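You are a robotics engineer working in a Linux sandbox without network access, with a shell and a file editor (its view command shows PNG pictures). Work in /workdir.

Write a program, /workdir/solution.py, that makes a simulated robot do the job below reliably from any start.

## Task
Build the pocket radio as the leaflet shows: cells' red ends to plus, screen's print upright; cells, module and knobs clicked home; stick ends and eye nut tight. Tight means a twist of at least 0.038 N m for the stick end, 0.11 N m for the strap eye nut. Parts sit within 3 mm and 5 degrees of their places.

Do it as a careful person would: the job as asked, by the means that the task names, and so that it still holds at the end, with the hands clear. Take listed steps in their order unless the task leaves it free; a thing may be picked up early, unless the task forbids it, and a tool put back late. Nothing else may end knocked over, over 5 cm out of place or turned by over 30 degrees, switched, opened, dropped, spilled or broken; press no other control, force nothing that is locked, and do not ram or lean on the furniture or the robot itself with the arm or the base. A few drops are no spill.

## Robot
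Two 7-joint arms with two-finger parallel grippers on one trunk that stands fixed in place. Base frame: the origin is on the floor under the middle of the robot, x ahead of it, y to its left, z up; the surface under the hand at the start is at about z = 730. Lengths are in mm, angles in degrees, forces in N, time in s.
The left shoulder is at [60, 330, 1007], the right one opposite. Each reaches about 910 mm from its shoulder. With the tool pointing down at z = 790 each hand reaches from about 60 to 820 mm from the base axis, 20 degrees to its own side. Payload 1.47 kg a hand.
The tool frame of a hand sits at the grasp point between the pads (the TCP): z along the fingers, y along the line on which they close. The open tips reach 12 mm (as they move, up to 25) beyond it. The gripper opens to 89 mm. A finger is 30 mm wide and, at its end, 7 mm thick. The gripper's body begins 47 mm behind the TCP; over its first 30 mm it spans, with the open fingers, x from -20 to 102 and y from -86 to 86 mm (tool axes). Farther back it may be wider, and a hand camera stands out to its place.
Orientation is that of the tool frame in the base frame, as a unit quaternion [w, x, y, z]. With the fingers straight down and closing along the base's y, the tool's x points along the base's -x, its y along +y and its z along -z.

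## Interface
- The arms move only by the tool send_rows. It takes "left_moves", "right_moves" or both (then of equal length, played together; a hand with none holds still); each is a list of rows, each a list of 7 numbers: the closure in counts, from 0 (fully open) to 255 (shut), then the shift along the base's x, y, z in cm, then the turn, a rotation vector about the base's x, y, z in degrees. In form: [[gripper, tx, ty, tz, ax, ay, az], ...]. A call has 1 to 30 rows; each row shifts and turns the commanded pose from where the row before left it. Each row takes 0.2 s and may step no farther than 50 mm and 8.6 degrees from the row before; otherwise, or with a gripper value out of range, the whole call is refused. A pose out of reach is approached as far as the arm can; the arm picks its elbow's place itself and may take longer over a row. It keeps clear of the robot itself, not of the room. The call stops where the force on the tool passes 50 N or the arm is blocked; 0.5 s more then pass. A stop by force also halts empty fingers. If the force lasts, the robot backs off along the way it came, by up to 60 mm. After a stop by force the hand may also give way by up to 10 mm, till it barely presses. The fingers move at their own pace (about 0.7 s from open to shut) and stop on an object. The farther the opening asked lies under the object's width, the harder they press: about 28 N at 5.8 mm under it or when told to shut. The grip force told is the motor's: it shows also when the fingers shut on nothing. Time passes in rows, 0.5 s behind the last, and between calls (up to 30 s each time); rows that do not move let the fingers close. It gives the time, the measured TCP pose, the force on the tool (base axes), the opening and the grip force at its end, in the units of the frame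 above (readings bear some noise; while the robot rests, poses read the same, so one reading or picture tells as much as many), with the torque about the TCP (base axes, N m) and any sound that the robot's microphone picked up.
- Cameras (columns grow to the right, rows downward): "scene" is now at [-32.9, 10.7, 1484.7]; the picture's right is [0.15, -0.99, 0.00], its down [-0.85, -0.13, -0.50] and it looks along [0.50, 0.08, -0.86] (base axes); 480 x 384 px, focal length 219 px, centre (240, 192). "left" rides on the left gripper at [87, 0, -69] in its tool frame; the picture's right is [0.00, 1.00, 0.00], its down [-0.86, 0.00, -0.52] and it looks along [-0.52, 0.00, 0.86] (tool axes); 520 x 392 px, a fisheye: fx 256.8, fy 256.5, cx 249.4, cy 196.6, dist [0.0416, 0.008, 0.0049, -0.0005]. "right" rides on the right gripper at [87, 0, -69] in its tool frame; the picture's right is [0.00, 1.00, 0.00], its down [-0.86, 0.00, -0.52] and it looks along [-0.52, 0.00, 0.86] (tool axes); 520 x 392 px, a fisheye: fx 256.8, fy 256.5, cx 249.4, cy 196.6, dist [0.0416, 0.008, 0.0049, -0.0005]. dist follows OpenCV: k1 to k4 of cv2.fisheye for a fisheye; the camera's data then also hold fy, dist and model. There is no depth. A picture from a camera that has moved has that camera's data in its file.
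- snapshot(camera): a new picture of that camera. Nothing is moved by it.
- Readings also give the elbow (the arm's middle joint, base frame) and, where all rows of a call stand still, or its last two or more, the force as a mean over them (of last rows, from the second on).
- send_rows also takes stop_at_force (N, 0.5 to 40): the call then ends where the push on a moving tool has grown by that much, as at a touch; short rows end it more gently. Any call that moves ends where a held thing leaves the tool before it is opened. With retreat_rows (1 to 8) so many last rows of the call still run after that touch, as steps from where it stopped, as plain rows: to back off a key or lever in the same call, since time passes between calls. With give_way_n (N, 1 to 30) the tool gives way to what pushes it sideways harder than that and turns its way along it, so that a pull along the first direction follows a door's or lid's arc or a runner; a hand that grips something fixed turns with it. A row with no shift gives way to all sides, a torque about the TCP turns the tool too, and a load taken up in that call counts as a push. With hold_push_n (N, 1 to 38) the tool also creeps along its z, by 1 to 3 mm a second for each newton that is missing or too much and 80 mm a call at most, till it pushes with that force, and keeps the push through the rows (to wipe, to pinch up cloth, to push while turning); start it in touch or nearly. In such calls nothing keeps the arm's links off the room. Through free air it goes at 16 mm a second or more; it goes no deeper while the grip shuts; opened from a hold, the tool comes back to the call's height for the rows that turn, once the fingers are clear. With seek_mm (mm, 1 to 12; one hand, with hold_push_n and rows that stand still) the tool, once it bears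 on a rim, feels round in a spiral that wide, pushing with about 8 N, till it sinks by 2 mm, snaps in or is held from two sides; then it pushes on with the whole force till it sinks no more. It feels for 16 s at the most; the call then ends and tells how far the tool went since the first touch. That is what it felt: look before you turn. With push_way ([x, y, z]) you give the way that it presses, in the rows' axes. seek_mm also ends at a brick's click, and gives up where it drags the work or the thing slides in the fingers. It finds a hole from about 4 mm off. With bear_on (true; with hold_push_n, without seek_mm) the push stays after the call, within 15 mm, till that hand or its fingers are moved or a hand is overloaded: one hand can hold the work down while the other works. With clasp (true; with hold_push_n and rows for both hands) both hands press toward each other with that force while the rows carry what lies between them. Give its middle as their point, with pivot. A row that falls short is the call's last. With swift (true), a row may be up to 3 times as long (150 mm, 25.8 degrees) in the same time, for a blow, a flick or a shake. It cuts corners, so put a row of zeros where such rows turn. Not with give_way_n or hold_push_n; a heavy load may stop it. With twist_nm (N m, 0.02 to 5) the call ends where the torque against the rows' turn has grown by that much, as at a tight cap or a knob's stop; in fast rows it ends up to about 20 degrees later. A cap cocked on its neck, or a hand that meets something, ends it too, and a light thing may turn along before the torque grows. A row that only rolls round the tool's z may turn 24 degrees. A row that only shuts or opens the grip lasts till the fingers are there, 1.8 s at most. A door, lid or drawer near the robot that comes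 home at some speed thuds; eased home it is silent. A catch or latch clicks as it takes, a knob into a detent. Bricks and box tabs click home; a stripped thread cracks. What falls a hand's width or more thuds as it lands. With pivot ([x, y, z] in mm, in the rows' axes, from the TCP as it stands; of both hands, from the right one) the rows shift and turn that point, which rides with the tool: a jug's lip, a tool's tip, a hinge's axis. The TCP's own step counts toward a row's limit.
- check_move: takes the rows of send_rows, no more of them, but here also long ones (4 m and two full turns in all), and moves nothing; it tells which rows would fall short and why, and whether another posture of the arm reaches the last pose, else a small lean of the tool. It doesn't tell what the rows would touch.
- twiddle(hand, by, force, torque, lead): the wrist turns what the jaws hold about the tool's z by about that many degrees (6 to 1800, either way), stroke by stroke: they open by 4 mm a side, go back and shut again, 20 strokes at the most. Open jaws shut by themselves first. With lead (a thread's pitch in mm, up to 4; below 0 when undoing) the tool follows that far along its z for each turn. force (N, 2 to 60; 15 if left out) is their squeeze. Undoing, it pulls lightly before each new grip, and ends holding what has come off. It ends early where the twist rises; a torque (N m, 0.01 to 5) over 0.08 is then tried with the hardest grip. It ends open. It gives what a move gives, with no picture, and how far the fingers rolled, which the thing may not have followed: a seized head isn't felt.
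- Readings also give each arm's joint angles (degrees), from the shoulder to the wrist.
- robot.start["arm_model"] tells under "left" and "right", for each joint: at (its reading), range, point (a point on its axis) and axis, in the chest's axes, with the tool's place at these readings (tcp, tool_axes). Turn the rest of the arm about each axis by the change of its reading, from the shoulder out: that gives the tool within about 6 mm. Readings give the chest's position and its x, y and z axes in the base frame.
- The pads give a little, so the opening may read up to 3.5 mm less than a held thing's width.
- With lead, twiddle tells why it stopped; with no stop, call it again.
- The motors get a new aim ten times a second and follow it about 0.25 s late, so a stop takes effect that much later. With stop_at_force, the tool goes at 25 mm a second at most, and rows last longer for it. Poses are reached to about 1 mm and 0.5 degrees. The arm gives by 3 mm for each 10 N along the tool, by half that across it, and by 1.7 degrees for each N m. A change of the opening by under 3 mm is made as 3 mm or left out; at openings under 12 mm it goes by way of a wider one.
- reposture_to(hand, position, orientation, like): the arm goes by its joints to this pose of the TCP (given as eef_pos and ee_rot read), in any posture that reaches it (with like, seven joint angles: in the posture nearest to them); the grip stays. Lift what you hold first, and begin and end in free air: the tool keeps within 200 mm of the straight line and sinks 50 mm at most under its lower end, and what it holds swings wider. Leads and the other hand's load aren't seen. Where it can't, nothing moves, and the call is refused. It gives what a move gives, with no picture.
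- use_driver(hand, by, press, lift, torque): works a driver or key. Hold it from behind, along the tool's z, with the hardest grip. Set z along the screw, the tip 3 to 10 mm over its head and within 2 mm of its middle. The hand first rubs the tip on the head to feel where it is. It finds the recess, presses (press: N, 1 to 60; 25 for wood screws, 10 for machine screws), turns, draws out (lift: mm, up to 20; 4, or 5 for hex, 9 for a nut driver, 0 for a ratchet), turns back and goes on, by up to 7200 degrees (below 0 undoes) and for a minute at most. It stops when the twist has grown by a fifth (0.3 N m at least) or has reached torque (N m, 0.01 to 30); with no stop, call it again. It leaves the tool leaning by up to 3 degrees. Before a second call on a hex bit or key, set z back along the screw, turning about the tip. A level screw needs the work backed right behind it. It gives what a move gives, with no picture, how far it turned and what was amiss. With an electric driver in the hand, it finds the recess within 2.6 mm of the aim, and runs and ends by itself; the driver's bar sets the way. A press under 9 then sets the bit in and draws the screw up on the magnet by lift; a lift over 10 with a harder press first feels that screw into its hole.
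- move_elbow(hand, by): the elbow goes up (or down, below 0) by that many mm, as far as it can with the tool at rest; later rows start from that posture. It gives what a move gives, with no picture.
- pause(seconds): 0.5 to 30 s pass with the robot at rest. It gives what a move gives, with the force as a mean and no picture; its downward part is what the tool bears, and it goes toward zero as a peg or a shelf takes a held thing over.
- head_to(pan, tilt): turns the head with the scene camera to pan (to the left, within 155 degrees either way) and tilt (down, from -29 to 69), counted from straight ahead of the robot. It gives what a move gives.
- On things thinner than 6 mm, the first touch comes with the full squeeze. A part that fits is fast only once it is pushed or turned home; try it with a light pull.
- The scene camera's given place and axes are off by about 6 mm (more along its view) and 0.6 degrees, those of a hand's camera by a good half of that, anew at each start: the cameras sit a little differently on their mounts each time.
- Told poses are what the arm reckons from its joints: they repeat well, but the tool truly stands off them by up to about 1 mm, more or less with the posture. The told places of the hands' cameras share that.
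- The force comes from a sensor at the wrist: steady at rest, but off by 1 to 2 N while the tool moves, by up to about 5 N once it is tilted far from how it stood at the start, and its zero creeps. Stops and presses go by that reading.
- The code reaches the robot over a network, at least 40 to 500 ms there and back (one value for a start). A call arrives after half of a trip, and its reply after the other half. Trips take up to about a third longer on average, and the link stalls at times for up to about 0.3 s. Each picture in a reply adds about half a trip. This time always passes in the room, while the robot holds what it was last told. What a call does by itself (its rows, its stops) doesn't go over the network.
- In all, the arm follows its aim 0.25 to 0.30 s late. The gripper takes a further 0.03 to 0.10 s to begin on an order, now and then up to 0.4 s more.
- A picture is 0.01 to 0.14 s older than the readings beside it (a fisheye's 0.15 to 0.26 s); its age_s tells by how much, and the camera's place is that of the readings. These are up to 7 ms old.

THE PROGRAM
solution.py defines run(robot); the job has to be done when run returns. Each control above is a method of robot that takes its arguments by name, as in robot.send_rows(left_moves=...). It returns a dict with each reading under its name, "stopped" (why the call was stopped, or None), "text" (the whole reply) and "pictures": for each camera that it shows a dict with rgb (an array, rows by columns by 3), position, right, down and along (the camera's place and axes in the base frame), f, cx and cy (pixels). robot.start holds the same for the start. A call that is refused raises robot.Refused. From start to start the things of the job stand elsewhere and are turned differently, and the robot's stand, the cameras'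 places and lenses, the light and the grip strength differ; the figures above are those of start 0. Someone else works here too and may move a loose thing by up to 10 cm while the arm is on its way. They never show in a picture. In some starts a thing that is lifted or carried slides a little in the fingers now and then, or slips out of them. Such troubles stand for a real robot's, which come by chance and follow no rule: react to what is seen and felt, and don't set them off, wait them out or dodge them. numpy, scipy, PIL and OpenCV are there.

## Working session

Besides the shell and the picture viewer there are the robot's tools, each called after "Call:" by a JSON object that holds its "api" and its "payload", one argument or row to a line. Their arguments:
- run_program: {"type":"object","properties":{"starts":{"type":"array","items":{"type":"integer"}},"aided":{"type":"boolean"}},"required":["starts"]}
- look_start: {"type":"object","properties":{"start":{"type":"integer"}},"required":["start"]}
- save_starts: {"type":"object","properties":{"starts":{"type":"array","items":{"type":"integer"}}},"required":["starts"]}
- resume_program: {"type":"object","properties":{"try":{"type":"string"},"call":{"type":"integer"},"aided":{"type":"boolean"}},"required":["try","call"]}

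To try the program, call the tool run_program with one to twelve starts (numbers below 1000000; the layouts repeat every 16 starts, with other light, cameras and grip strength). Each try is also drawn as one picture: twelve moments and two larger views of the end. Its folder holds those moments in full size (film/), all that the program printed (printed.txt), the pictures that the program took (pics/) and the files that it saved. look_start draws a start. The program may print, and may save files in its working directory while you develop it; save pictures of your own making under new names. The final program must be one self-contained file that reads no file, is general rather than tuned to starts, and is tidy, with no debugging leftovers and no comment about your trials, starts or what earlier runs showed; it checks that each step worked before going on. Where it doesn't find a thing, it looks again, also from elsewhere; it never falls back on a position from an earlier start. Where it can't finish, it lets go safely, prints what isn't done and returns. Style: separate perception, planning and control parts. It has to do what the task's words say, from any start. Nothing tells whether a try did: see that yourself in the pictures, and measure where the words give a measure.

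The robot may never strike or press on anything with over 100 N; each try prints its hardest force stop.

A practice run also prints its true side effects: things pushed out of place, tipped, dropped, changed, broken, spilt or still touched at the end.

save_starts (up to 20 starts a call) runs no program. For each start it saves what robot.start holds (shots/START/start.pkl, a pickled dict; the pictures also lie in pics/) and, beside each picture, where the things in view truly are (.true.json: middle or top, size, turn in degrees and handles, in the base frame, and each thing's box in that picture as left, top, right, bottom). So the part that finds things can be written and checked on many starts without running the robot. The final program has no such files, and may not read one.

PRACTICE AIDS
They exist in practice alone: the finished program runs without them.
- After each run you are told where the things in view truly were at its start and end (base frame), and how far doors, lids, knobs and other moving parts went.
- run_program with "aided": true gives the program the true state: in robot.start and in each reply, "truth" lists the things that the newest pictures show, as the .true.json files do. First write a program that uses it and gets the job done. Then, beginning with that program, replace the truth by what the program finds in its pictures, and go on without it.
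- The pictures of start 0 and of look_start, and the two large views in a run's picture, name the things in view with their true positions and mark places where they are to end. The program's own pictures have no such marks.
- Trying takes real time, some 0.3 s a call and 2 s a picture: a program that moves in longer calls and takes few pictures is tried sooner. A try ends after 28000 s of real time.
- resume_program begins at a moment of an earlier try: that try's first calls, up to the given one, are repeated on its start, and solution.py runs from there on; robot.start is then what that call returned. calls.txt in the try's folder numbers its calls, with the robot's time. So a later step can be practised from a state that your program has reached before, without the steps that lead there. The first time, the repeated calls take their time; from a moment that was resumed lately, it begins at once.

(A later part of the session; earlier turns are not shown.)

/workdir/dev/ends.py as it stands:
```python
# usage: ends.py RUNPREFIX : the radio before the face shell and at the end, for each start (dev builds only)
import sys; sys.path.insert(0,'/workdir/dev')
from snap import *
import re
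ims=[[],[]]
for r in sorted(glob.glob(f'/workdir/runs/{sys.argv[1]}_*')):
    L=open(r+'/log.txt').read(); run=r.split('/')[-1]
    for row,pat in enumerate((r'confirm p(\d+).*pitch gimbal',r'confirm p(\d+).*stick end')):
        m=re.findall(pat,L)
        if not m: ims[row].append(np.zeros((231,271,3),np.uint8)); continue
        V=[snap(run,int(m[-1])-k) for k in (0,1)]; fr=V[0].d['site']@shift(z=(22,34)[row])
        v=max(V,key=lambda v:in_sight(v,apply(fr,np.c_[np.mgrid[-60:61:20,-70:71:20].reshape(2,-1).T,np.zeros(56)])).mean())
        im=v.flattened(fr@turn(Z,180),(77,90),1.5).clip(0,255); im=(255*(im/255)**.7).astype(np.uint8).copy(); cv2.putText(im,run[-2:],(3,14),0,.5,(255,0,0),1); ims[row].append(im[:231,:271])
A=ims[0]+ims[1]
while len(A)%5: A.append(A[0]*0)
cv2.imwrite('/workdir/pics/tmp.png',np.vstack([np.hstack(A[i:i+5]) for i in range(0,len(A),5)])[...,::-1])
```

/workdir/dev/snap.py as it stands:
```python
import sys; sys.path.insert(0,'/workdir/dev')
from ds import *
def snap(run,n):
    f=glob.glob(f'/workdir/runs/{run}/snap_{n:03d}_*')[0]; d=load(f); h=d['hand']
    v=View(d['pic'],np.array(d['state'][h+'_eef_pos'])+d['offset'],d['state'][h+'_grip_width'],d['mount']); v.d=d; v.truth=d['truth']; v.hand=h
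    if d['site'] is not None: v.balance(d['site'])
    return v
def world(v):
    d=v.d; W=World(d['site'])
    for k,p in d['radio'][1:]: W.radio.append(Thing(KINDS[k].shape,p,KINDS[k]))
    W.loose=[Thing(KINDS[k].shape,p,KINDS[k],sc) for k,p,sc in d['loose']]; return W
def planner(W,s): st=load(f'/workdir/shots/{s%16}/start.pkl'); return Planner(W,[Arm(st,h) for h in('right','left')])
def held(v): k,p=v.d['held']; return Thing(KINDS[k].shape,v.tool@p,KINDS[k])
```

```bash
cd /workdir; sed -n 270,330p runs/019_start60/log.txt | cut -c1-220; cat runs/019_start60/printed.txt | tail -20; ls runs/019_start60
```

```text
1783 #899       twid 0.06 at [572.5, 70.2, 816.4] F [0.7, -1.2, 0.1] T [0.18, 0.11, 0.01] w 19.5  333.0 the twist at the wrist rose to the torque asked for
1796 #901       twid 0.06 at [572.6, 69.6, 816.3] F [1.0, -1.0, 0.3] T [0.16, 0.15, 0.02] w 19.5  2.0 the twist at the wrist rose to the torque asked for
1807 #910      track p165 d [-0.1  0.1 -0. ] [ 0.  -0.  -0.2] face shell [543.1  25.9 768. ] y-0 t0 sc0.96 | err [ 0.1  0.9 -0. ] y-90.0 t0
1807 #910      confirm p165 d [-0.   0.5  0.3] [2.9 0.7 0.1] stick end [572.5  69.8 794.1] y0 t3 sc0.89 | err [ 0.5 -0.2  0.1] y61.0 t0
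1807 #910 == step right stick end
1827 #922      mark 3.61 [-0.8 -0.5 -0. ]
1827 #922 RIGHT STICK END p168 stick end [ 415.  -220.6  747.3] y31 t90 sc0.66 | err [-0.   0.4  0.3] y-57.0 t90
1836 #927     hover p169 [-0.6 -0.6 -0. ] stick end [ 414.4 -221.2  747.2] y32 t90 sc0.77 | err [-0.6 -0.2  0.2] y-57.0 t90
1839 #928       send 4 at [423.7, -215.3, 768.7] F [0.5, 0.0, 0.5] T [0.01, 0.05, -0.01] w 26.4   stopped in row 9 (right hand): TOUCH
1841 #930     took right move open +14 w 12.5 off [-0.9 -0.2 -0.7] [ 18.  12.   0. 138.  -4.  40.  -9.]
1851 #933       send 3 at [419.7, -237.9, 765.5] F [0.2, 0.1, 1.0] T [-0.01, 0.0, 0.05] w 12.5   stopped in row 11 (right hand): TOUCH
1862 #942      mark -0.78 [0. 0. 1.]
1862 #942      mark -0.10 [0. 0. 1.]
1862 #942 RIGHT STICK END p171 stick end [ 413.9 -220.5  749.8] y0 t0 sc0.50 | err [ 0.9  0.5 -0.2] y-36.0 t0
1873 #947     hover p172 [-0.3 -1.5 -0. ] stick end [ 413.6 -222.   749.7] y1 t0 sc0.50 | err [ 0.6 -1.  -0.3] y-36.0 t0
1879 #951     took right build open +14 w 12.5 off [ 1.5 -0.5  0.3] [ 15.   5.   2. 150.  -0.  25. 136.]
1881 #952 DROP right stick end on the way [ 490.5 -146.2  858. ]
1885 #954 !!! the part slipped out of the fingers
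1910 #968      mark -1.25 [0. 0. 1.]
1910 #968      mark -0.33 [0. 0. 1.]
1910 #968 RIGHT STICK END p176 stick end [ 459.6 -181.9  749.8] y2 t0 sc0.58 | err [ 0.6  0.1 -0.2] y-42.0 t0
1918 #973     hover p177 [-0.   0.3  0. ] stick end [ 459.6 -181.6  749.8] y3 t0 sc0.55 | err [ 0.6  0.4 -0.2] y-42.0 t0
1924 #977     took right build open +14 w 12.5 off [ 0.6 -0.5 -0. ] [ 19.  13.   2. 138.  -1.  29. -40.]
1929 #980      in_hand p178 [-0.   0.   0.1] stick end [571.3 -18.  811.4] y-30 t0 sc0.73 | err [ 0.3 -0.  -0.6] y-74.0 t1
1929 #980      track p178 d [ 0.5 -0.6 -0. ] [-0.   0.   0.3] face shell [543.6  25.4 768. ] y-0 t0 sc0.94 | err [ 0.6  0.4 -0. ] y-90.0 t0
1936 #986       send 3 at [573.6, -17.7, 818.2] F [-0.1, -0.3, 0.5] T [0.03, -0.01, -0.01] w 12.5   stopped in row 3 (right hand): TOUCH
1936 #986       height 3.1 [0.6 0.7]
1966 #987       twid 0.06 at [570.7, -18.4, 818.2] F [0.4, -0.1, 0.5] T [0.01, 0.05, 0.0] w 19.2  540.0 
2004 #989       twid 0.06 at [572.1, -18.7, 815.9] F [0.3, 0.1, 0.3] T [-0.01, 0.03, 0.0] w 19.2  540.0 
2037 #990       twid 0.06 at [571.6, -18.3, 815.6] F [0.2, 0.2, 0.4] T [-0.04, 0.03, 0.0] w 19.2  310.0 the twist at the wrist rose to the torque asked for
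2048 #991       twid 0.06 at [571.9, -17.9, 815.7] F [0.3, 0.4, 0.3] T [-0.07, 0.02, 0.0] w 19.2  2.0 the twist at the wrist rose to the torque asked for
2063 #1000      track p180 d [-0.9 -0.2  0. ] [ 0.  -0.  -0.1] face shell [542.7  25.2 768. ] y-0 t0 sc0.96 | err [-0.3  0.2 -0. ] y-90.0 t0
2063 #1000      confirm p180 d [ 0.  -0.1 -0.2] [-1.3 -0.6  0.2] stick end [571.5 -18.8 793.6] y0 t1 sc0.84 | err [-0.5  0.2 -0.4] y-73.0 t0
2067 #1002 END cpu 180
left cell: the part slipped out of the fingers.
right cell: the part slipped out of the fingers.
link module: the part slipped out of the fingers.
screen board: the part slipped out of the fingers.
throttle gimbal: the part slipped out of the fingers.
pitch gimbal: the part slipped out of the fingers.
face shell: the part slipped out of the fingers.
eye nut: the part slipped out of the fingers.
left knob: the part slipped out of the fingers.
right knob: the part slipped out of the fingers.
left stick end: the part slipped out of the fingers.
left stick end: the part isn't where it was expected.
right stick end: the part slipped out of the fingers.
The radio is built.
calls.txt
film
film.png
log.txt
pics
printed.txt
snap_001_scene_persist-start.pkl
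snap_002_right_start-fit_camera.pkl
snap_003_right_start-fit_camera.pkl
snap_004_right_start-fit_camera.pkl
snap_005_right_start-fit_camera.pkl
snap_006_right_start-fit_camera.pkl
snap_007_right_overview.pkl
snap_008_right_overview.pkl
snap_009_right_overview.pkl
snap_010_right_overview.pkl
snap_011_left_start-fit_camera.pkl
snap_012_left_start-fit_camera.pkl
snap_013_left_start-fit_camera.pkl
snap_014_left_start-fit_camera.pkl
snap_015_left_start-fit_camera.pkl
snap_016_left_overview.pkl
snap_017_left_overview.pkl
snap_018_left_overview.pkl
snap_019_left_overview.pkl
snap_020_left_look_at.pkl
snap_021_left_look_at.pkl
snap_022_left_approach.pkl
snap_023_left_look_at.pkl
snap_024_left_look_at.pkl
snap_025_left_approach.pkl
snap_026_left_look_at.pkl
snap_027_left_look_at.pkl
snap_028_left_approach.pkl
snap_029_left_aim.pkl
snap_030_left_look_at.pkl
snap_031_left_look_at.pkl
snap_032_left_look_at.pkl
snap_033_left_look_at.pkl
snap_034_left_approach.pkl
snap_035_left_look_at.pkl
snap_036_left_look_at.pkl
snap_037_left_approach.pkl
snap_038_left_look_at.pkl
snap_039_left_look_at.pkl
snap_040_left_look_at.pkl
snap_041_left_look_at.pkl
snap_042_left_approach.pkl
snap_043_left_aim.pkl
snap_044_left_look_at.pkl
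snap_045_left_look_at.pkl
snap_046_right_look_at.pkl
snap_047_right_look_at.pkl
snap_048_right_approach.pkl
snap_049_right_look_at.pkl
snap_050_right_look_at.pkl
snap_051_right_look_at.pkl
snap_052_right_look_at.pkl
snap_053_right_approach.pkl
snap_054_right_aim.pkl
snap_055_right_look_at.pkl
snap_056_right_look_at.pkl
snap_057_right_look_at.pkl
snap_058_right_look_at.pkl
snap_059_right_approach.pkl
snap_060_right_look_at.pkl
snap_061_right_look_at.pkl
snap_062_right_look_at.pkl
snap_063_right_look_at.pkl
snap_064_right_approach.pkl
snap_065_right_aim.pkl
snap_066_right_look_at.pkl
snap_067_right_look_at.pkl
snap_068_right_look_at.pkl
snap_069_right_look_at.pkl
snap_070_right_approach.pkl
snap_071_right_look_at.pkl
snap_072_right_look_at.pkl
snap_073_right_look_at.pkl
snap_074_right_look_at.pkl
snap_075_right_approach.pkl
snap_076_right_aim.pkl
snap_077_right_look_at.pkl
snap_078_right_look_at.pkl
snap_079_right_look_at.pkl
snap_080_right_look_at.pkl
snap_081_right_approach.pkl
snap_082_right_look_at.pkl
snap_083_right_look_at.pkl
snap_084_right_look_at.pkl
snap_085_right_look_at.pkl
snap_086_right_approach.pkl
snap_087_right_aim.pkl
snap_088_right_look_at.pkl
snap_089_right_look_at.pkl
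snap_090_left_look_at.pkl
snap_091_left_look_at.pkl
snap_092_left_approach.pkl
snap_093_left_look_at.pkl
snap_094_left_look_at.pkl
snap_095_left_look_at.pkl
snap_096_left_look_at.pkl
snap_097_left_approach.pkl
snap_098_left_aim.pkl
snap_099_left_look_at.pkl
snap_100_left_look_at.pkl
snap_101_right_look_at.pkl
snap_102_right_look_at.pkl
snap_103_right_approach.pkl
snap_104_right_look_at.pkl
snap_105_right_look_at.pkl
snap_106_right_approach.pkl
snap_107_right_look_at.pkl
snap_108_right_look_at.pkl
snap_109_right_approach.pkl
snap_110_right_look_at.pkl
snap_111_right_look_at.pkl
snap_112_left_approach.pkl
snap_113_left_aim.pkl
snap_114_left_look_at.pkl
snap_115_left_look_at.pkl
snap_116_left_look_at.pkl
snap_117_left_look_at.pkl
snap_118_left_approach.pkl
snap_119_left_look_at.pkl
snap_120_left_look_at.pkl
snap_121_left_approach.pkl
snap_122_left_aim.pkl
snap_123_left_look_at.pkl
snap_124_left_look_at.pkl
snap_125_right_look_at.pkl
snap_126_right_look_at.pkl
snap_127_right_approach.pkl
snap_128_right_look_at.pkl
snap_129_right_look_at.pkl
snap_130_right_look_at.pkl
snap_131_right_look_at.pkl
snap_132_right_approach.pkl
snap_133_right_aim.pkl
snap_134_right_look_at.pkl
snap_135_right_look_at.pkl
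snap_136_right_look_at.pkl
snap_137_right_look_at.pkl
snap_138_right_right_way_up.pkl
snap_139_right_right_way_up.pkl
snap_140_right_approach.pkl
snap_141_right_look_at.pkl
snap_142_right_look_at.pkl
snap_143_right_approach.pkl
snap_144_left_look_at.pkl
snap_145_left_look_at.pkl
snap_146_left_overview.pkl
snap_147_left_overview.pkl
snap_148_left_overview.pkl
snap_149_left_overview.pkl
snap_150_right_overview.pkl
snap_151_right_overview.pkl
snap_152_right_overview.pkl
snap_153_right_overview.pkl
snap_154_right_look_at.pkl
snap_155_right_look_at.pkl
snap_156_left_look_at.pkl
snap_157_left_look_at.pkl
snap_158_left_right_way_up.pkl
snap_159_left_approach.pkl
snap_160_left_look_at.pkl
snap_161_left_look_at.pkl
snap_162_left_approach.pkl
snap_163_left_aim.pkl
snap_164_left_look_at.pkl
snap_165_left_look_at.pkl
snap_166_right_look_at.pkl
snap_167_right_look_at.pkl
snap_168_right_right_way_up.pkl
snap_169_right_approach.pkl
snap_170_right_look_at.pkl
snap_171_right_look_at.pkl
snap_172_right_approach.pkl
snap_173_right_look_at.pkl
snap_174_right_look_at.pkl
snap_175_right_look_at.pkl
snap_176_right_look_at.pkl
snap_177_right_approach.pkl
snap_178_right_aim.pkl
snap_179_right_look_at.pkl
snap_180_right_look_at.pkl
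solution.py
```

```bash
cd /workdir; cat src/j_job.py
```

```text
class Builder:
    """Does the job, one hand at a time."""

    def __init__(self, robot):
        self.robot = robot
        self.hands = {side: Hand(robot, side) for side in ("right", "left")}
        self.hand = self.world = self.planner = None
        self.step = self.plan = self.held = None

    # ----- Getting to know the workplace

    def set_site(self, shell):
        self.world = World(shell)
        self.planner = Planner(self.world, [hand.arm for hand in self.hands.values()])

    def use(self, arm):
        """Makes this arm the working one; the other one gets out of the way."""
        if self.hand and self.hand.arm is not arm:
            self.hand.park()
        self.hand, self.planner.active = self.hands[arm.side], arm

    def view(self):
        view = self.hand.view()
        view.balance(self.world.site)
        return view

    def start(self):
        """Finds the back shell, fits both hands' cameras on it and takes stock of the parts."""
        for hand in self.hands.values():
            hand.open(WIDEST)
            hand.park()
        self.hand = None
        self.set_site(self.spot_shell())
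        views = []
        for hand in self.hands.values():
            self.use(hand.arm)
            shell = self.fit_camera()
            if views:
                hand.offset += (self.world.site - shell)[:3, 3]
            else:
                self.set_site(shell)
            views += self.overview(hand.arm)
        self.world.search(views, apply(self.world.site, WORK_AREA[0]), WORK_AREA[1])
        return True

    def spot_shell(self):
        for pan, tilt in ((0, 58), (15, 50), (-15, 50), (0, 66), (0, 40)):
            self.robot.head_to(pan=pan, tilt=tilt)
            view = View(self.robot.snapshot(camera="scene")["pictures"]["scene"])
            shell, score = find_shell(view, shift(500, 0, BOARD_Z), (300, 350))
            if score > 0.45:
                return shell
        raise Trouble("the back shell wasn't found")

    def fit_camera(self):
        """Fits the working hand's camera on the back shell's floor marks, and returns the shell's pose."""
        hand, shell = self.hand, self.world.site
        for height, twist in ((914, 30), (940, 45), (900, 15)):
            hand.travel(self.planner.look_pose(hand.arm, shell[:3, 3], height, twist))
            views = [hand.view()]
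            shell, score = find_shell(views[0], shell, (60, 60))
            if score > 0.45:
                hand.move(self.planner.look_pose(hand.arm, shell[:3, 3], height - 70, twist))
                views.append(hand.view())
                for _ in range(3):
                    hand.roll(95 * hand.arm.sign)
                    views.append(hand.view())
                mount, fitted, marks = calibrate(views, shell)
                if marks >= 12:
                    hand.mount = mount
                    return fitted
        raise Trouble(f"the {hand.side} hand's camera couldn't make out the back shell")

    def overview(self, arm):
        self.use(arm)
        self.hand.open(WIDEST)
        views = []
        for pose in self.planner.survey_poses(arm):
            self.hand.travel(pose)
            views.append(self.view())
        return views

    def look_at(self, thing):
        """Two close views of a part, from different sides."""
        hand, height = self.hand, max(838, 780 + thing.shape.radius, thing.middle[2] + 65)
        hand.travel(self.planner.look_pose(hand.arm, thing.middle, height, 20 + 0.6 * self.planner.jitter()))
        hand.open(WIDEST)
        views = [self.view()]
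        hand.roll(80 * hand.arm.sign)
        return views + [self.view()]

    # ----- Finding the next part

    def known(self):
        return [thing for thing in self.world.loose if thing.kind is self.step.kind]

    def choice(self):
        """The known part that serves the step best. One that was dropped or lies on the radio goes first."""
        def rank(thing):
            plan = self.planner.sketch(thing, self.step)
            cost = plan.cost - 500 * plan.builds - 300 * thing.score if plan else 1e4 - thing.score
            return not self.is_caught(thing), thing.score > 0, self.world.is_free(thing.middle, self.world.radio), cost

        things = self.known()
        return min(things, key=rank) if len(things) > 1 else things[0]

    def is_missing(self):
        """Whether a part has to be searched for: none is known, or one got lost and might be in the way."""
        return not self.known() or self.world.strayed and self.world.lacking(self.step.kind) > 0

    def search_everywhere(self):
        world = self.world
        arms = sorted(self.planner.arms, key=lambda arm: arm is not self.planner.active)
        views = [view for arm in arms for view in self.overview(arm)]
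        for ghosts in (world.ghosts, []):
            if self.is_missing():
                world.ghosts = ghosts
                world.search(views, apply(world.site, WORK_AREA[0]), WORK_AREA[1])
        if self.is_missing():
            world.lenience = min(world.lenience + 0.04, 0.16)
            raise Trouble("the part wasn't found")

    def locate(self):
        """A part for the step, freshly seen from close by."""
        world, kind = self.world, self.step.kind
        if self.is_missing():
            self.search_everywhere()
        suspect = self.choice()
        for _ in range(2):
            self.use(self.planner.looker(suspect, self.step))
            views, before = self.look_at(suspect), list(world.loose)
            if world.strayed and world.near(suspect.middle, world.radio[:1], 30):
                world.track(views, [suspect])
            world.review(views, suspect)
            found = [thing for thing in world.loose if thing.kind is kind and thing not in before]
            if not found:
                world.ghosts.append(suspect)
                raise Trouble("the part isn't where it was expected")
            thing = min(found, key=lambda thing: norm(thing.middle - suspect.middle))
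            if norm(thing.middle - suspect.middle) < 40:
                break
            suspect = thing
        world.allow_for(thing)
        if kind.bore or kind.ribbed:
            world.loose.remove(thing)
            try:
                thing = self.right_way_up(thing, views)
            finally:
                world.loose.append(thing)
        return thing

    def right_way_up(self, thing, views):
        """Of the poses that share the part's outline, the one that its ribs or its bore bear out."""
        options, marks = lookalikes(thing), []
        for option in options:
            mark = max(filter(None, (marking(option, view) for view in views)), default=None)
            if abs(telling_face(option)[2, 2]) < 0.6 and (mark or 0) < 2:
                pose = self.planner.face_look_pose(self.hand.arm, option)
                if pose is not None:
                    self.hand.travel(pose)
                    view = self.view()
                    closer = marking(settle(option, [*views, view], self.world.radio + self.world.loose), view)
                    mark = max(filter(None, (mark, closer)), default=None)
            marks.append(1.0 if mark is None else mark)
            if marks[-1] > 2:
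                break
        return options[int(np.argmax(marks))]

    # ----- Handling a part

    def approach(self, plan):
        """Looks once more from right above, then lowers the open fingers to the part; returns the pose aimed at."""
        self.use(plan.arm)
        hand = self.hand
        hand.travel(plan.hover())
        hand.open(plan.opening)
        fit = settle(plan.thing, [self.view()], self.world.others(plan.thing), 2.0)
        if fit.score < plan.thing.kind.sure - 0.15 or norm(fit.middle - plan.thing.middle) > 5:
            raise Trouble("the part is no longer in its place")
        pick = shift(*(fit.middle - plan.thing.middle) * (1, 1, 0)) @ plan.pick
        hand.move(pick @ inverse(plan.pick) @ plan.hover())
        if not hand.feel(pick, 4):
            hand.align(pick)
        elif hand.is_at(pick, 3, 3):
            hand.move(hand.pose() @ shift(z=-1.5))
        else:
            self.planner.failed.append(plan)
            raise Trouble("the fingers met something beside the part")
        return pick

    def take(self, plan):
        world, pick, hand = self.world, self.approach(plan), self.hand
        if not hand.grip(plan.width - 4.5 if plan.builds else 0.75 * plan.width - 1.5, plan.width + 3):
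            self.planner.failed.append(plan)
            if hand.read("grip_width") < 0.5 * plan.width:
                world.loose.remove(plan.thing)
                world.ghosts.append(plan.thing)
            raise Trouble(f"the fingers closed to {hand.read('grip_width')} mm instead of {plan.width:.0f}")
        x, _, z = (inverse(hand.pose()) @ pick)[:3, 3]
        self.plan, self.held = plan, plan.thing.at(shift(x, 0, z) @ inverse(plan.pick) @ plan.thing.pose)
        world.loose.remove(plan.thing)

    def carried(self):
        return self.held.at(self.hand.pose() @ self.held.pose)

    def check_hold(self, view):
        """Finds how the part really sits in the fingers, since it may have slid."""
        fit = fit_in_hand(self.carried(), view)
        if fit.score > 0.35:
            self.held = fit.at(inverse(view.tool) @ fit.pose)

    def lift(self):
        """Raises the held part clear of its surroundings."""
        way = line(self.hand.pose(), shift(z=10) @ self.hand.pose(), 2.5)
        if self.is_fast(self.carried()) or self.hand.follow(way, stop_at_force=15):
            self.world.loose.append(self.let_go())
            raise Trouble("the part doesn't come free")

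    def let_go(self, margin=None):
        """Opens the fingers just enough and takes the hand away; returns the part as it was left."""
        hand, thing = self.hand, self.carried()
        self.held = None
        hand.open(self.plan.opening if margin is None else self.plan.width + margin)
        hand.move(raised(hand.pose()))
        return thing

    def set_down(self, end):
        """Brings the held part over the end pose and lowers it until it stands."""
        hand = self.hand
        hand.travel(shift(z=22) @ end)
        hand.feel(shift(z=-10) @ end, 3)
        self.world.loose.append(self.world.dropped(self.let_go()))

    # ----- Putting a part in

    def seat(self):
        return self.world.seat(self.step)

    def height(self):
        return misfit(self.carried(), self.seat())[1]

    def is_caught(self, thing):
        """Whether the part is so deep in its seat that the seat guides it."""
        aside, above, askew = misfit(thing, self.seat())
        return aside < 4.5 and above < self.step.caught and askew < 8

    def has_clicked(self):
        return any(hand.clicked for hand in self.hands.values())

    def is_fast(self, thing):
        """Whether the part hangs on the radio, so that the radio would come along if it were lifted."""
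        return misfit(thing, self.seat())[0] < 12 and (self.has_clicked() or self.step.thread and self.is_caught(thing))

    def aim(self):
        """The tool's pose that brings the held part into its seat, as the camera sees both now."""
        view = self.view()
        self.check_hold(view)
        self.world.track([view], [self.carried()])
        end = seated(self.carried(), self.seat()) @ self.held.back
        if norm(swing(end[:3, 2], -Z)) > 9:
            raise Trouble("the part hangs askew in the fingers")
        return end

    def enter(self):
        """Lowers the held part until its seat guides it; where it catches on the rim, it feels around."""
        hand, step = self.hand, self.step
        over = shift(z=step.rim + 10)
        hand.travel(over @ self.plan.end)
        for radius in (1.5, 2.2, 2.2, 2.6, 3):
            end = self.aim()
            hand.align(shift(z=step.rim + 3) @ end)
            hand.feel(shift(z=-2.5) @ end, 3, stretch=7)
            if self.height() > step.caught:
                hand.rub(radius)
            if self.height() > step.caught and (is_round(self.held) or radius == 3):
                hand.press(8, seek_mm=4)
            if self.height() > step.caught:
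                self.check_hold(self.view())
            if self.height() < step.caught or self.has_clicked():
                return
            hand.move(placed(hand.pose(), (*hand.pose()[:2, 3], (over @ end)[2, 3])))
        raise Trouble("the part didn't go into its seat")

    def click(self):
        for force in (self.step.push, self.step.push + 8):
            self.hand.press(force)
            if self.has_clicked():
                return
        raise Trouble("the part didn't click home")

    def screw(self):
        """Turns the part down its thread, with the fingers following it, until it is tight at two tries in a row."""
        hand, (pitch, torque) = self.hand, self.step.thread
        height, was_tight = max(self.height(), 0), False
        tips = self.seat() @ shift(*self.step.kind.grips[0][0])
        for _ in range(10):
            rolled, tight = hand.twiddle(pitch, torque)
            height = max(height - pitch * rolled / 360, 0)
            tool = fingertips_at(shift(z=height) @ tips @ turn(Z, heading(-hand.pose()[:3, 0])) @ DOWN, self.plan.width)
            self.held = self.held.at(inverse(tool) @ shift(z=height) @ self.seat())
            if was_tight and tight and rolled < 45:
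                return
            was_tight = tight
            hand.move(tool)
        raise Trouble("the part didn't get tight")

    def confirm(self, thing):
        """Looks whether the part sits in its place, and from then on counts it as a piece of the radio."""
        world, views = self.world, self.look_at(thing)
        covers = thing.shape is FACE_SHELL
        if not covers:
            world.track(views, [thing])
        thing = thing.at(seated(thing, self.seat()))
        fit = refine(thing, views, thing.pose, (2, 2, 2, 3, 3, 3), [] if covers else world.radio)
        aside, above, _ = misfit(fit, self.seat())
        if fit.score < 0.25 or np.hypot(aside, above) > 4:
            world.loose.append(fit)
            raise Trouble("the part isn't seen in its place")
        world.radio.append(thing)

    def put_in(self):
        if not self.is_caught(self.carried()):
            self.lift()
            self.enter()
        self.world.strayed = True
        if self.step.push:
            self.click()
        if self.step.thread:
            self.screw()
        self.confirm(self.let_go(8))

    def is_home(self, thing):
        """Whether a part that lies in its seat needs nothing more."""
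        aside, above, askew = misfit(thing, self.seat())
        return aside < 2.5 and above < 2 and askew < 4 and not self.step.thread and self.has_clicked() >= bool(self.step.push)

    # ----- The job

    def clear_hand(self):
        """Gets the hand empty and clear after a trouble, and notes where the part is to be looked for."""
        hand = self.hand
        if self.held and hand.held_width:
            with contextlib.suppress(Trouble):
                self.lift()
                self.set_down(self.plan.pick)
        with contextlib.suppress(Trouble):
            if self.held:
                self.world.strayed, thing = True, self.carried()
                thing.score = 0.0
                self.world.loose.append(thing if self.is_caught(thing) else self.world.dropped(thing))
                self.let_go(8)
            if hand.closure == 255:
                hand.open(hand.read("grip_width") + 8)
            hand.move(raised(hand.pose()))

    def advance(self):
        """Brings the step's part one move on, and tells whether it is in."""
        thing = self.locate()
        if self.is_home(thing):
            self.world.loose.remove(thing)
            self.confirm(thing)
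            return True
        if not self.is_fast(thing):
            for hand in self.hands.values():
                hand.clicked = False
        plan = self.planner.plan(thing, self.step)
        if plan is None:
            self.planner.failed = []
            raise Trouble("the part lies where it can't be gripped")
        self.take(plan)
        if not plan.builds:
            self.lift()
            self.set_down(plan.end)
            self.world.strayed = False
            return False
        self.put_in()
        return True

    def persist(self, name, action, tries):
        """Repeats an action until it tells that it is done; after a trouble it is tried a little differently."""
        for _ in range(tries):
            try:
                if action():
                    return
            except (Trouble, ValueError, cv2.error) as trouble:
                print(f"{name}: {trouble}.")
                if self.hand:
                    self.planner.chance = min(self.planner.chance + 30, 150)
                    self.clear_hand()
        raise Trouble(f"{tries} tries for the {name} weren't enough")

    def build(self, step):
        self.step, self.planner.chance, self.planner.failed = step, 0.0, []
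        self.world.expect(step.kind)
        self.persist(step.name, self.advance, 20)


def run(robot):
    builder, remaining = Builder(robot), list(STEPS)
    try:
        builder.persist("first look", builder.start, 3)
        while remaining:
            builder.build(remaining[0])
            remaining.pop(0)
        print("The radio is built.")
    except Trouble as trouble:
        print(f"Stopped, as {trouble}. Not done: {', '.join(step.name for step in remaining)}.")
    if builder.hand:
        with contextlib.suppress(Trouble):
            builder.hand.park()
```

```bash
cd /workdir; OMP_NUM_THREADS=1 python3 dev/ends.py 019
```

```text
(no output)
```

View /workdir/pics/tmp.png

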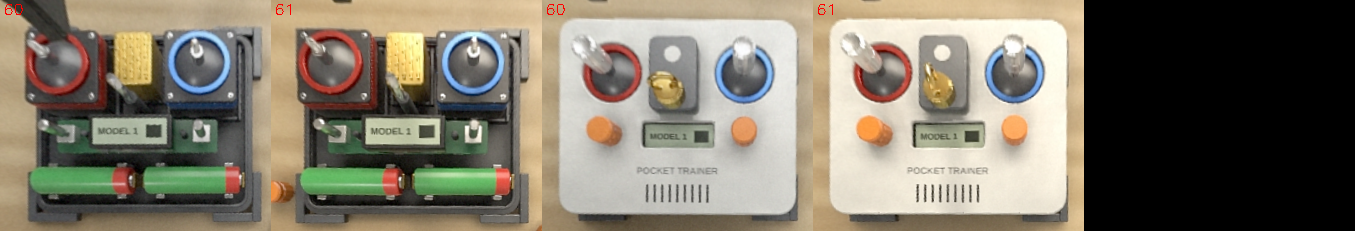

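```bash
cd /workdir; sed -n 1,75p runs/019_start61/log.txt | cut -c1-200; cat runs/019_start61/printed.txt
```

```text
9 #6 shell [651.5 -23.7] 0.61
14 #10 shell [643.5 -26. ] 0.75
23 #18 cal [643.1 -24.9 741. ] 0.54 30 [-0.3  1.1  2.1]
50 #34 shell [641.5 -28.5] 0.75
60 #42 cal [643.2 -25.1 741. ] -0.39 30 [-0.1  3.2 -1.4]
78 #53 survey kn0.90 kn0.86 ce0.89 th0.86 ce0.85 fa0.83 pi0.83 li0.76 sc0.73 st0.77 st0.70 ey0.60 lacking [] cpu 11
78 #53 == step left cell
94 #59 LEFT CELL p21 cell [479.5 126.4 750.1] y72 t1 sc0.90 | err [0.5 0.4 0.1] y-18.0 t9
104 #64     hover p22 [-0.2 -0.  -0. ] cell [479.4 126.4 750.1] y72 t1 sc0.92 | err [0.4 0.4 0.1] y-18.0 t9
109 #67     took left build open +14 w 18.0 off [-0.4 -0.2  0.4] [ 26.  19.  -1. 129.   0.  33.   8.]
111 #68 DROP left cell over radio [610.6 -15.6 858. ]
116 #70 !!! the part slipped out of the fingers
127 #78      track p24 d [-0.2 -0.2 -0. ] [ 0.  0. -1.] shell [642.9 -25.1 767.7] y-0 t0 sc0.80
127 #78 LEFT CELL p24 cell [625.  -17.3 757.5] y16 t7 sc0.78 | err [-0.  -0.3  0.5] y-73.0 t142
137 #83     hover p25 [ 0.  -0.1  0. ] cell [625.  -17.4 757.5] y16 t7 sc0.89 | err [-0.  -0.4  0.5] y-73.0 t142
140 #84       send 4 at [626.1, -21.2, 779.9] F [0.0, -0.5, 1.2] T [-0.05, 0.0, 0.01] w 79.2   stopped in row 9 (left hand): TOUCH
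140 #84 !!! the fingers met something beside the part
150 #92      track p27 d [-0.5  0.5 -0. ] [-0.  0. -0.] shell [642.5 -24.6 767.7] y-0 t0 sc0.80
150 #92 LEFT CELL p27 cell [625.6 -16.3 756.7] y21 t6 sc0.82 | err [ 0.6 -0.3 -0.3] y-69.0 t148
162 #97     hover p28 [-0.1  0.2  0. ] cell [625.6 -16.1 756.7] y21 t6 sc0.85 | err [ 0.6 -0.1 -0.3] y-69.0 t148
165 #98       send 4 at [633.8, -16.7, 778.5] F [-0.4, 0.7, 1.5] T [-0.06, 0.0, -0.01] w 78.8   stopped in row 9 (left hand): TOUCH
165 #98 !!! the fingers met something beside the part
177 #106      track p30 d [ 0.1 -0.  -0. ] [-0.   0.   0.1] shell [642.5 -24.6 767.7] y-0 t0 sc0.82
177 #106 LEFT CELL p30 cell [625.8 -16.4 756.8] y21 t5 sc0.85 | err [-0.2 -0.4 -0.2] y-69.0 t149
189 #111     hover p31 [-0.1  0.2  0. ] cell [625.7 -16.2 756.8] y21 t5 sc0.91 | err [-0.3 -0.2 -0.2] y-69.0 t149
191 #112       send 4 at [619.8, -21.9, 781.0] F [0.7, -1.4, -1.0] T [0.01, 0.01, 0.02] w 79.2   stopped in row 6 (left hand): TOUCH
191 #112 !!! the fingers met something beside the part
204 #120      track p33 d [ 0.4  0.2 -0. ] [-0.   0.   0.2] shell [642.9 -24.5 767.7] y-0 t0 sc0.81
204 #120 LEFT CELL p33 cell [626.2 -16.2 756.5] y21 t6 sc0.83 | err [ 0.2  0.8 -0.5] y-69.0 t149
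218 #125     hover p34 [-0.5 -0.4  0. ] cell [625.7 -16.6 756.5] y21 t6 sc0.85 | err [-0.3  0.4 -0.5] y-69.0 t149
230 #130 !!! the fingers closed to 26.4 mm instead of 18
248 #139      track p36 d [-0.5 -0.6 -0. ] [-0.   0.  -0.2] shell [642.4 -25.1 767.7] y-0 t0 sc0.81
248 #139 LEFT CELL p36 cell [625.6 -16.7 756.9] y21 t5 sc0.80 | err [0.6 0.3 0.9] y-69.0 t154
259 #144     hover p37 [-0.1 -0.3 -0. ] cell [625.5 -17.  756.9] y21 t5 sc0.94 | err [ 0.5 -0.   0.9] y-69.0 t154
262 #145       send 4 at [618.1, 3.3, 783.0] F [1.2, 0.2, -0.1] T [0.01, 0.07, 0.02] w 32.8   stopped in row 11 (left hand): TOUCH
262 #145 !!! the fingers met something beside the part
272 #153      track p39 d [ 0.  -0.5 -0. ] [-0.   0.   0.1] shell [642.4 -25.6 767.7] y-0 t0 sc0.81
272 #153 LEFT CELL p39 cell [625.6 -17.2 756.6] y21 t5 sc0.88 | err [ 0.6 -0.2  0.6] y-69.0 t154
288 #160     hover p40 [-0.1 -0.2 -0. ] cell [625.5 -17.4 756.6] y22 t5 sc0.86 | err [ 0.5 -0.4  0.6] y-69.0 t154
294 #164     took right move open +14 w 64.9 off [ 0.1  0.2 -1.4] [24. 49.  4. 77.  2. 53.  5.]
302 #167       send 3 at [509.8, 59.2, 769.0] F [-0.1, -0.4, 0.2] T [0.03, 0.01, 0.01] w 64.9   stopped in row 10 (right hand): TOUCH
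316 #177 LEFT CELL p42 cell [496.8  59.1 750.1] y-0 t0 sc0.83 | err [-0.2  0.1  0.1] y-90.0 t153
322 #180     hover p43 [ 0.1  0.1 -0. ] cell [496.9  59.1 750.1] y-0 t0 sc0.92 | err [-0.1  0.1  0.1] y-90.0 t153
328 #183     took left build open +14 w 18.0 off [-0.4  0.   0. ] [ 42.  26. -10. 118.   7.  36. -64.]
333 #186      in_hand p44 [ 0.  -0.   0.2] cell [599.9  12.8 778.8] y-0 t1 sc0.77 | err [-0.1  0.8 -0.2] y-90.0 t154
333 #186      track p44 d [-0.2 -0.3 -0. ] [0. 0. 0.] shell [642.2 -25.9 767.7] y-0 t0 sc0.81
341 #192       send 3 at [601.1, 12.0, 781.9] F [-0.3, 0.3, -0.1] T [-0.04, 0.0, 0.03] w 18.0   stopped in row 4 (left hand): TOUCH
341 #192       height 6.7 [ 0.7 -0.5]
343 #193       send 22 at [601.8, 11.7, 774.5] F [-9.8, 5.5, 21.5] T [0.11, 0.21, 0.01] w 18.0 snap  
345 #194       send 1.5 at [601.1, 12.0, 774.6] F [-0.1, 0.4, 0.9] T [-0.06, -0.02, 0.06] w 18.0   
356 #203      track p46 d [-0.2  1.1 -0. ] [ 0.   0.  -0.2] shell [642.  -24.7 767.7] y-1 t0 sc0.82
356 #203      confirm p46 d [ 0.7 -1.2  0.7] [-0.9  0.2 -0.7] cell [600.9  12.7 755.7] y-1 t1 sc0.92 | err [-0.1 -0.3  0.7] y-91.0 t153
356 #203 == step right cell
364 #209 RIGHT CELL p48 cell [552.6 -26.6 750.2] y5 t0 sc0.77 | err [0.6 0.4 0.2] y-85.0 t9
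373 #214     hover p49 [-0.2 -0.1 -0. ] cell [552.4 -26.7 750.2] y5 t0 sc0.92 | err [0.4 0.3 0.2] y-85.0 t9
381 #219     took left build open +10 w 18.0 off [ 0.   0.4 -0.5] [ 34.  40.   2.  93.  -2.  46. -48.]
383 #220 DROP right cell over radio [602.5 -82.7 858. ]
387 #222 !!! the part slipped out of the fingers
402 #232      track p51 d [0.7 0.5 0. ] [0.  0.  0.7] shell [642.7 -24.2 767.7] y0 t0 sc0.86
402 #232 RIGHT CELL p51 cell [603.2 -83.2 764. ] y-0 t21 sc0.81 | err [ 0.2 -0.2  0. ] y-91.0 t23
416 #237     hover p52 [-0.6  0.   0. ] cell [602.7 -83.2 764. ] y-0 t21 sc0.94 | err [-0.3 -0.2  0. ] y-91.0 t23
424 #242       align [-0.9  0.2  0.3] [-0.  -0.3  0.2]
425 #243     took right build open +14 w 18.0 off [-0.3  1.6 -0.5] [ 37.  46.  -8.  82. -13.  64. 128.]
429 #246      in_hand p53 [ 0. -0.  0.] cell [600.4 -61.7 778.9] y0 t0 sc0.80 | err [ 0.4  0.3 -0.1] y-90.0 t10
429 #246      track p53 d [-0.4  0.1  0. ] [-0.  -0.   0.1] shell [642.3 -24.1 767.7] y0 t0 sc0.88
434 #250       align [-0.5  0.7  0.6] [ 0.2 -0.2 -0. ]
437 #252       send 3 at [600.7, -62.3, 782.2] F [0.7, -0.2, -1.6] T [0.07, -0.01, 0.01] w 18.0   stopped in row 4 (right hand): TOUCH
437 #252       height 6.4 [ 0.3 -0.1]
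439 #253       send 22 at [602.0, -61.3, 774.9] F [-10.1, -5.8, 21.4] T [-0.11, 0.22, 0.02] w 18.0 snap  
441 #254       send 1.5 at [600.9, -62.3, 774.9] F [-0.3, 0.2, 2.6] T [-0.07, -0.03, -0.09] w 18.0   
456 #263      track p55 d [ 0.4 -0.6  0. ] [0.  0.  0.3] shell [642.7 -24.8 767.7] y1 t0 sc0.88
456 #263      confirm p55 d [ 0.4  0.2 -0.2] [-0.4 -0.3  0.1] cell [601.6 -62.9 754.8] y1 t0 sc0.87 | err [ 0.6  0.1 -0.2] y-90.0 t9
456 #263 == step link module
464 #269      mark 14.06 [-0. -0.  1.]
464 #269      mark 7.91 [-0. -0.  1.]
left cell: the part slipped out of the fingers.
left cell: the fingers met something beside the part.
left cell: the fingers met something beside the part.
left cell: the fingers met something beside the part.
left cell: the fingers closed to 26.4 mm instead of 18.
left cell: the fingers met something beside the part.
right cell: the part slipped out of the fingers.
link module: the part slipped out of the fingers.
screen board: the fingers met something beside the part.
screen board: the part slipped out of the fingers.
throttle gimbal: the part slipped out of the fingers.
pitch gimbal: the part slipped out of the fingers.
face shell: the part slipped out of the fingers.
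eye nut: the part slipped out of the fingers.
eye nut: the fingers met something beside the part.
left knob: the part slipped out of the fingers.
right knob: the part slipped out of the fingers.
left stick end: the part slipped out of the fingers.
right stick end: the part slipped out of the fingers.
The radio is built.
```

```bash
cd /workdir; awk '/== step screen board/,/== step throttle/' runs/019_start61/log.txt | cut -c1-200; awk '/== step eye nut/,/== step left knob/' runs/019_start61/log.txt | cut -c1-200
```

```text
686 #390 == step screen board
694 #396 SCREEN BOARD p78 screen board [ 435.3 -221.5  742.7] y2 t0 sc0.72 | err [ 0.3  0.5 -0.3] y-89.0 t0
701 #399     hover p79 [ 0.4 -0.2  0. ] screen board [ 435.8 -221.6  742.7] y1 t0 sc0.77 | err [ 0.8  0.4 -0.3] y-89.0 t0
704 #400       send 4 at [436.5, -201.7, 765.8] F [-0.5, -0.3, -0.1] T [0.0, 0.01, 0.02] w 31.2   stopped in row 13 (right hand): TOUCH
704 #400 !!! the fingers met something beside the part
715 #408 SCREEN BOARD p81 screen board [ 435.2 -221.7  742.7] y1 t0 sc0.70 | err [ 0.2  0.3 -0.3] y-89.0 t0
728 #413     hover p82 [-0.1  0.5  0. ] screen board [ 435.  -221.3  742.7] y1 t0 sc0.80 | err [ 0.   0.7 -0.3] y-89.0 t0
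734 #416     took right build open +7 w 21.1 off [-0.   0.3  0. ] [ 11.   9.   2. 147.  -1.  24. 103.]
736 #417 DROP screen board on the way [ 541.3 -156.   858. ]
740 #419 !!! the part slipped out of the fingers
783 #433 SCREEN BOARD p86 screen board [ 500.1 -174.   753.7] y-0 t0 sc0.76 | err [ 0.1 -0.  -0.3] y-91.0 t0
802 #436     hover p87 [ 0.4 -0.5 -0. ] screen board [ 500.4 -174.5  753.7] y-1 t0 sc0.83 | err [ 0.4 -0.5 -0.3] y-91.0 t0
808 #439     took right build open +7 w 21.1 off [-0.4 -0.2  0.2] [ 27.  20.  -5. 128.   3.  32. -70.]
813 #442      in_hand p88 [ 0.2 -0.2  0.2] screen board [630.8 -26.3 790.3] y0 t0 sc0.73 | err [ 0.8 -0.3 -0.7] y-90.0 t0
813 #442      track p88 d [ 0.3 -0.1  0. ] [ 0.  0. -0.] shell [643.1 -25.5 767.7] y0 t0 sc0.89
818 #446       align [0.2 0.4 0.3] [-0.4 -0.   0.4]
822 #449       send 3 at [631.1, -4.9, 787.9] F [-0.5, 0.3, -0.3] T [0.01, 0.01, -0.01] w 21.1   stopped in row 3 (right hand): TOUCH
822 #449       height 0.5 [0.5 0.2]
833 #458      track p90 d [0.4 0.5 0. ] [ 0.   0.  -0.1] shell [643.5 -24.9 767.7] y0 t0 sc0.85
833 #458      confirm p90 d [ 0.  -0.3  0.2] [0.1 0.5 0.5] screen board [631.7 -25.3 771.8] y1 t1 sc0.76 | err [ 0.7 -0.3 -0.2] y-90.0 t0
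833 #458 == step throttle gimbal
1148 #631 == step eye nut
1156 #637 EYE NUT p121 eye nut [ 541.4 -277.5  749.2] y99 t90 sc0.62 | err [-0.6 -0.5  0.2] y-174.0 t89
1161 #640     hover p122 [ 0.6 -0.1 -0. ] eye nut [ 542.  -277.6  749.2] y99 t90 sc0.72 | err [-0.  -0.6  0.2] y-174.0 t89
1168 #644     took right move open +14 w 16.1 off [-0.4  0.7 -0.1] [ 17.  22.  -7. 125. -13.  34. -78.]
1176 #647       send 3 at [548.7, -288.0, 766.9] F [-0.2, 0.0, -0.1] T [0.02, 0.0, 0.01] w 16.1   stopped in row 11 (right hand): TOUCH
1187 #656 EYE NUT p124 eye nut [ 546.9 -273.2  752.9] y78 t0 sc0.77 | err [ 0.9 -0.2 -0.1] y-103.0 t0
1192 #659     hover p125 [-0.2 -0.2  0. ] eye nut [ 546.8 -273.4  752.9] y79 t0 sc0.72 | err [ 0.8 -0.4 -0.1] y-103.0 t0
1200 #664       align [ 0.4 -0.1 -0.3] [-0.5  0.5  0.3]
1201 #665     took right build open +14 w 16.5 off [-0.4  0.2  0.2] [  11.   23.   -4.  123.    2.   34. -104.]
1203 #666 DROP eye nut over radio [622.2 -36.  858. ]
1208 #668 !!! the part slipped out of the fingers
1218 #676      track p127 d [0.4 0.7 0. ] [-0.  -0.   0.1] face shell [642.8 -24.5 768. ] y0 t0 sc0.95 | err [-0.2  0.5  0. ] y-90.0 t0
1218 #676 EYE NUT p127 eye nut [621.1 -37.5 787.3] y95 t2 sc0.65 | err [ 0.1 -0.5 -0.7] y-65.0 t0
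1227 #681     hover p128 [ 0.2  0.2 -0. ] eye nut [621.3 -37.3 787.3] y94 t2 sc0.68 | err [ 0.3 -0.3 -0.7] y-65.0 t0
1232 #683       send 4 at [622.3, -38.2, 811.7] F [0.3, -0.3, -0.4] T [0.0, -0.01, 0.0] w 30.4   stopped in row 12 (right hand): TOUCH
1232 #683 !!! the fingers met something beside the part
1240 #691      track p130 d [0.4 0.1 0. ] [ 0. -0. -0.] face shell [643.2 -24.3 768. ] y0 t0 sc0.94 | err [ 0.2 -0.3  0. ] y-90.0 t0
1240 #691 EYE NUT p130 eye nut [622.  -36.7 787.7] y114 t4 sc0.63 | err [ 1.   0.3 -0.3] y-65.0 t0
1250 #696     hover p131 [-0.2 -0.4  0. ] eye nut [621.9 -37.2 787.7] y118 t4 sc0.74 | err [ 0.9 -0.2 -0.3] y-65.0 t0
1259 #702     took right build open +14 w 16.7 off [-0.3  0.2  0.6] [26. 46.  1. 77.  0. 61.  4.]
1265 #705      in_hand p132 [-0. -0. -0.] eye nut [652.5 -24.  816.4] y-150 t0 sc0.72 | err [-0.5 -0.  -0.6] y32.0 t5
1265 #705      track p132 d [ 0.1 -0.4 -0. ] [-0. -0. -0.] face shell [643.3 -24.8 768. ] y0 t0 sc0.93 | err [ 0.3 -0.8  0. ] y-90.0 t0
1270 #709       align [ 0.1  0.3 -1. ] [ 0.1 -0.  -0.2]
1272 #710       send 3 at [652.6, -24.1, 823.1] F [0.2, 0.0, -0.5] T [-0.01, 0.01, 0.0] w 16.7   stopped in row 3 (right hand): TOUCH
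1272 #710       height 8.9 [0.3 0.6]
1276 #711       send 3 at [652.8, -25.3, 819.1] F [0.0, -1.6, 2.0] T [-0.04, 0.14, 0.01] w 16.7   
1276 #711       height 4.9 [ 0.5 -0.7]
1305 #712       twid 0.16 at [652.4, -24.3, 817.6] F [0.1, -0.3, -0.4] T [0.03, 0.02, 0.0] w 26.0  540.0 
1343 #714       twid 0.16 at [651.8, -25.2, 816.6] F [0.8, -0.5, -0.8] T [0.06, 0.12, 0.0] w 26.0  540.0 
1380 #716       twid 0.16 at [651.7, -24.8, 816.3] F [0.3, -0.3, -1.0] T [0.02, 0.03, 0.01] w 26.0  540.0 
1418 #718       twid 0.16 at [651.2, -24.0, 815.5] F [0.2, -0.7, -0.5] T [0.08, 0.03, 0.0] w 26.0  540.0 
1431 #720       twid 0.16 at [652.1, -24.6, 814.7] F [0.2, -0.5, -0.5] T [0.06, 0.04, 0.0] w 26.4  21.0 the twist at the wrist rose to the torque asked for
1442 #721       twid 0.16 at [652.3, -24.6, 814.8] F [0.2, -0.7, -1.0] T [0.1, 0.02, 0.0] w 25.3  1.0 the twist at the wrist rose to the torque asked for
1457 #730      track p134 d [ 0.2 -0.6 -0. ] [-0.  -0.   0.3] face shell [643.5 -25.3 768. ] y1 t0 sc0.97 | err [ 0.5 -0.3  0. ] y-90.0 t0
1457 #730      confirm p134 d [-0.2  0.3 -0.5] [1.8 1.9 5. ] eye nut [652.8 -25.3 798.4] y5 t3 sc0.73 | err [ 0.8 -0.3 -0.6] y12.0 t0
1457 #730 == step left knob
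```

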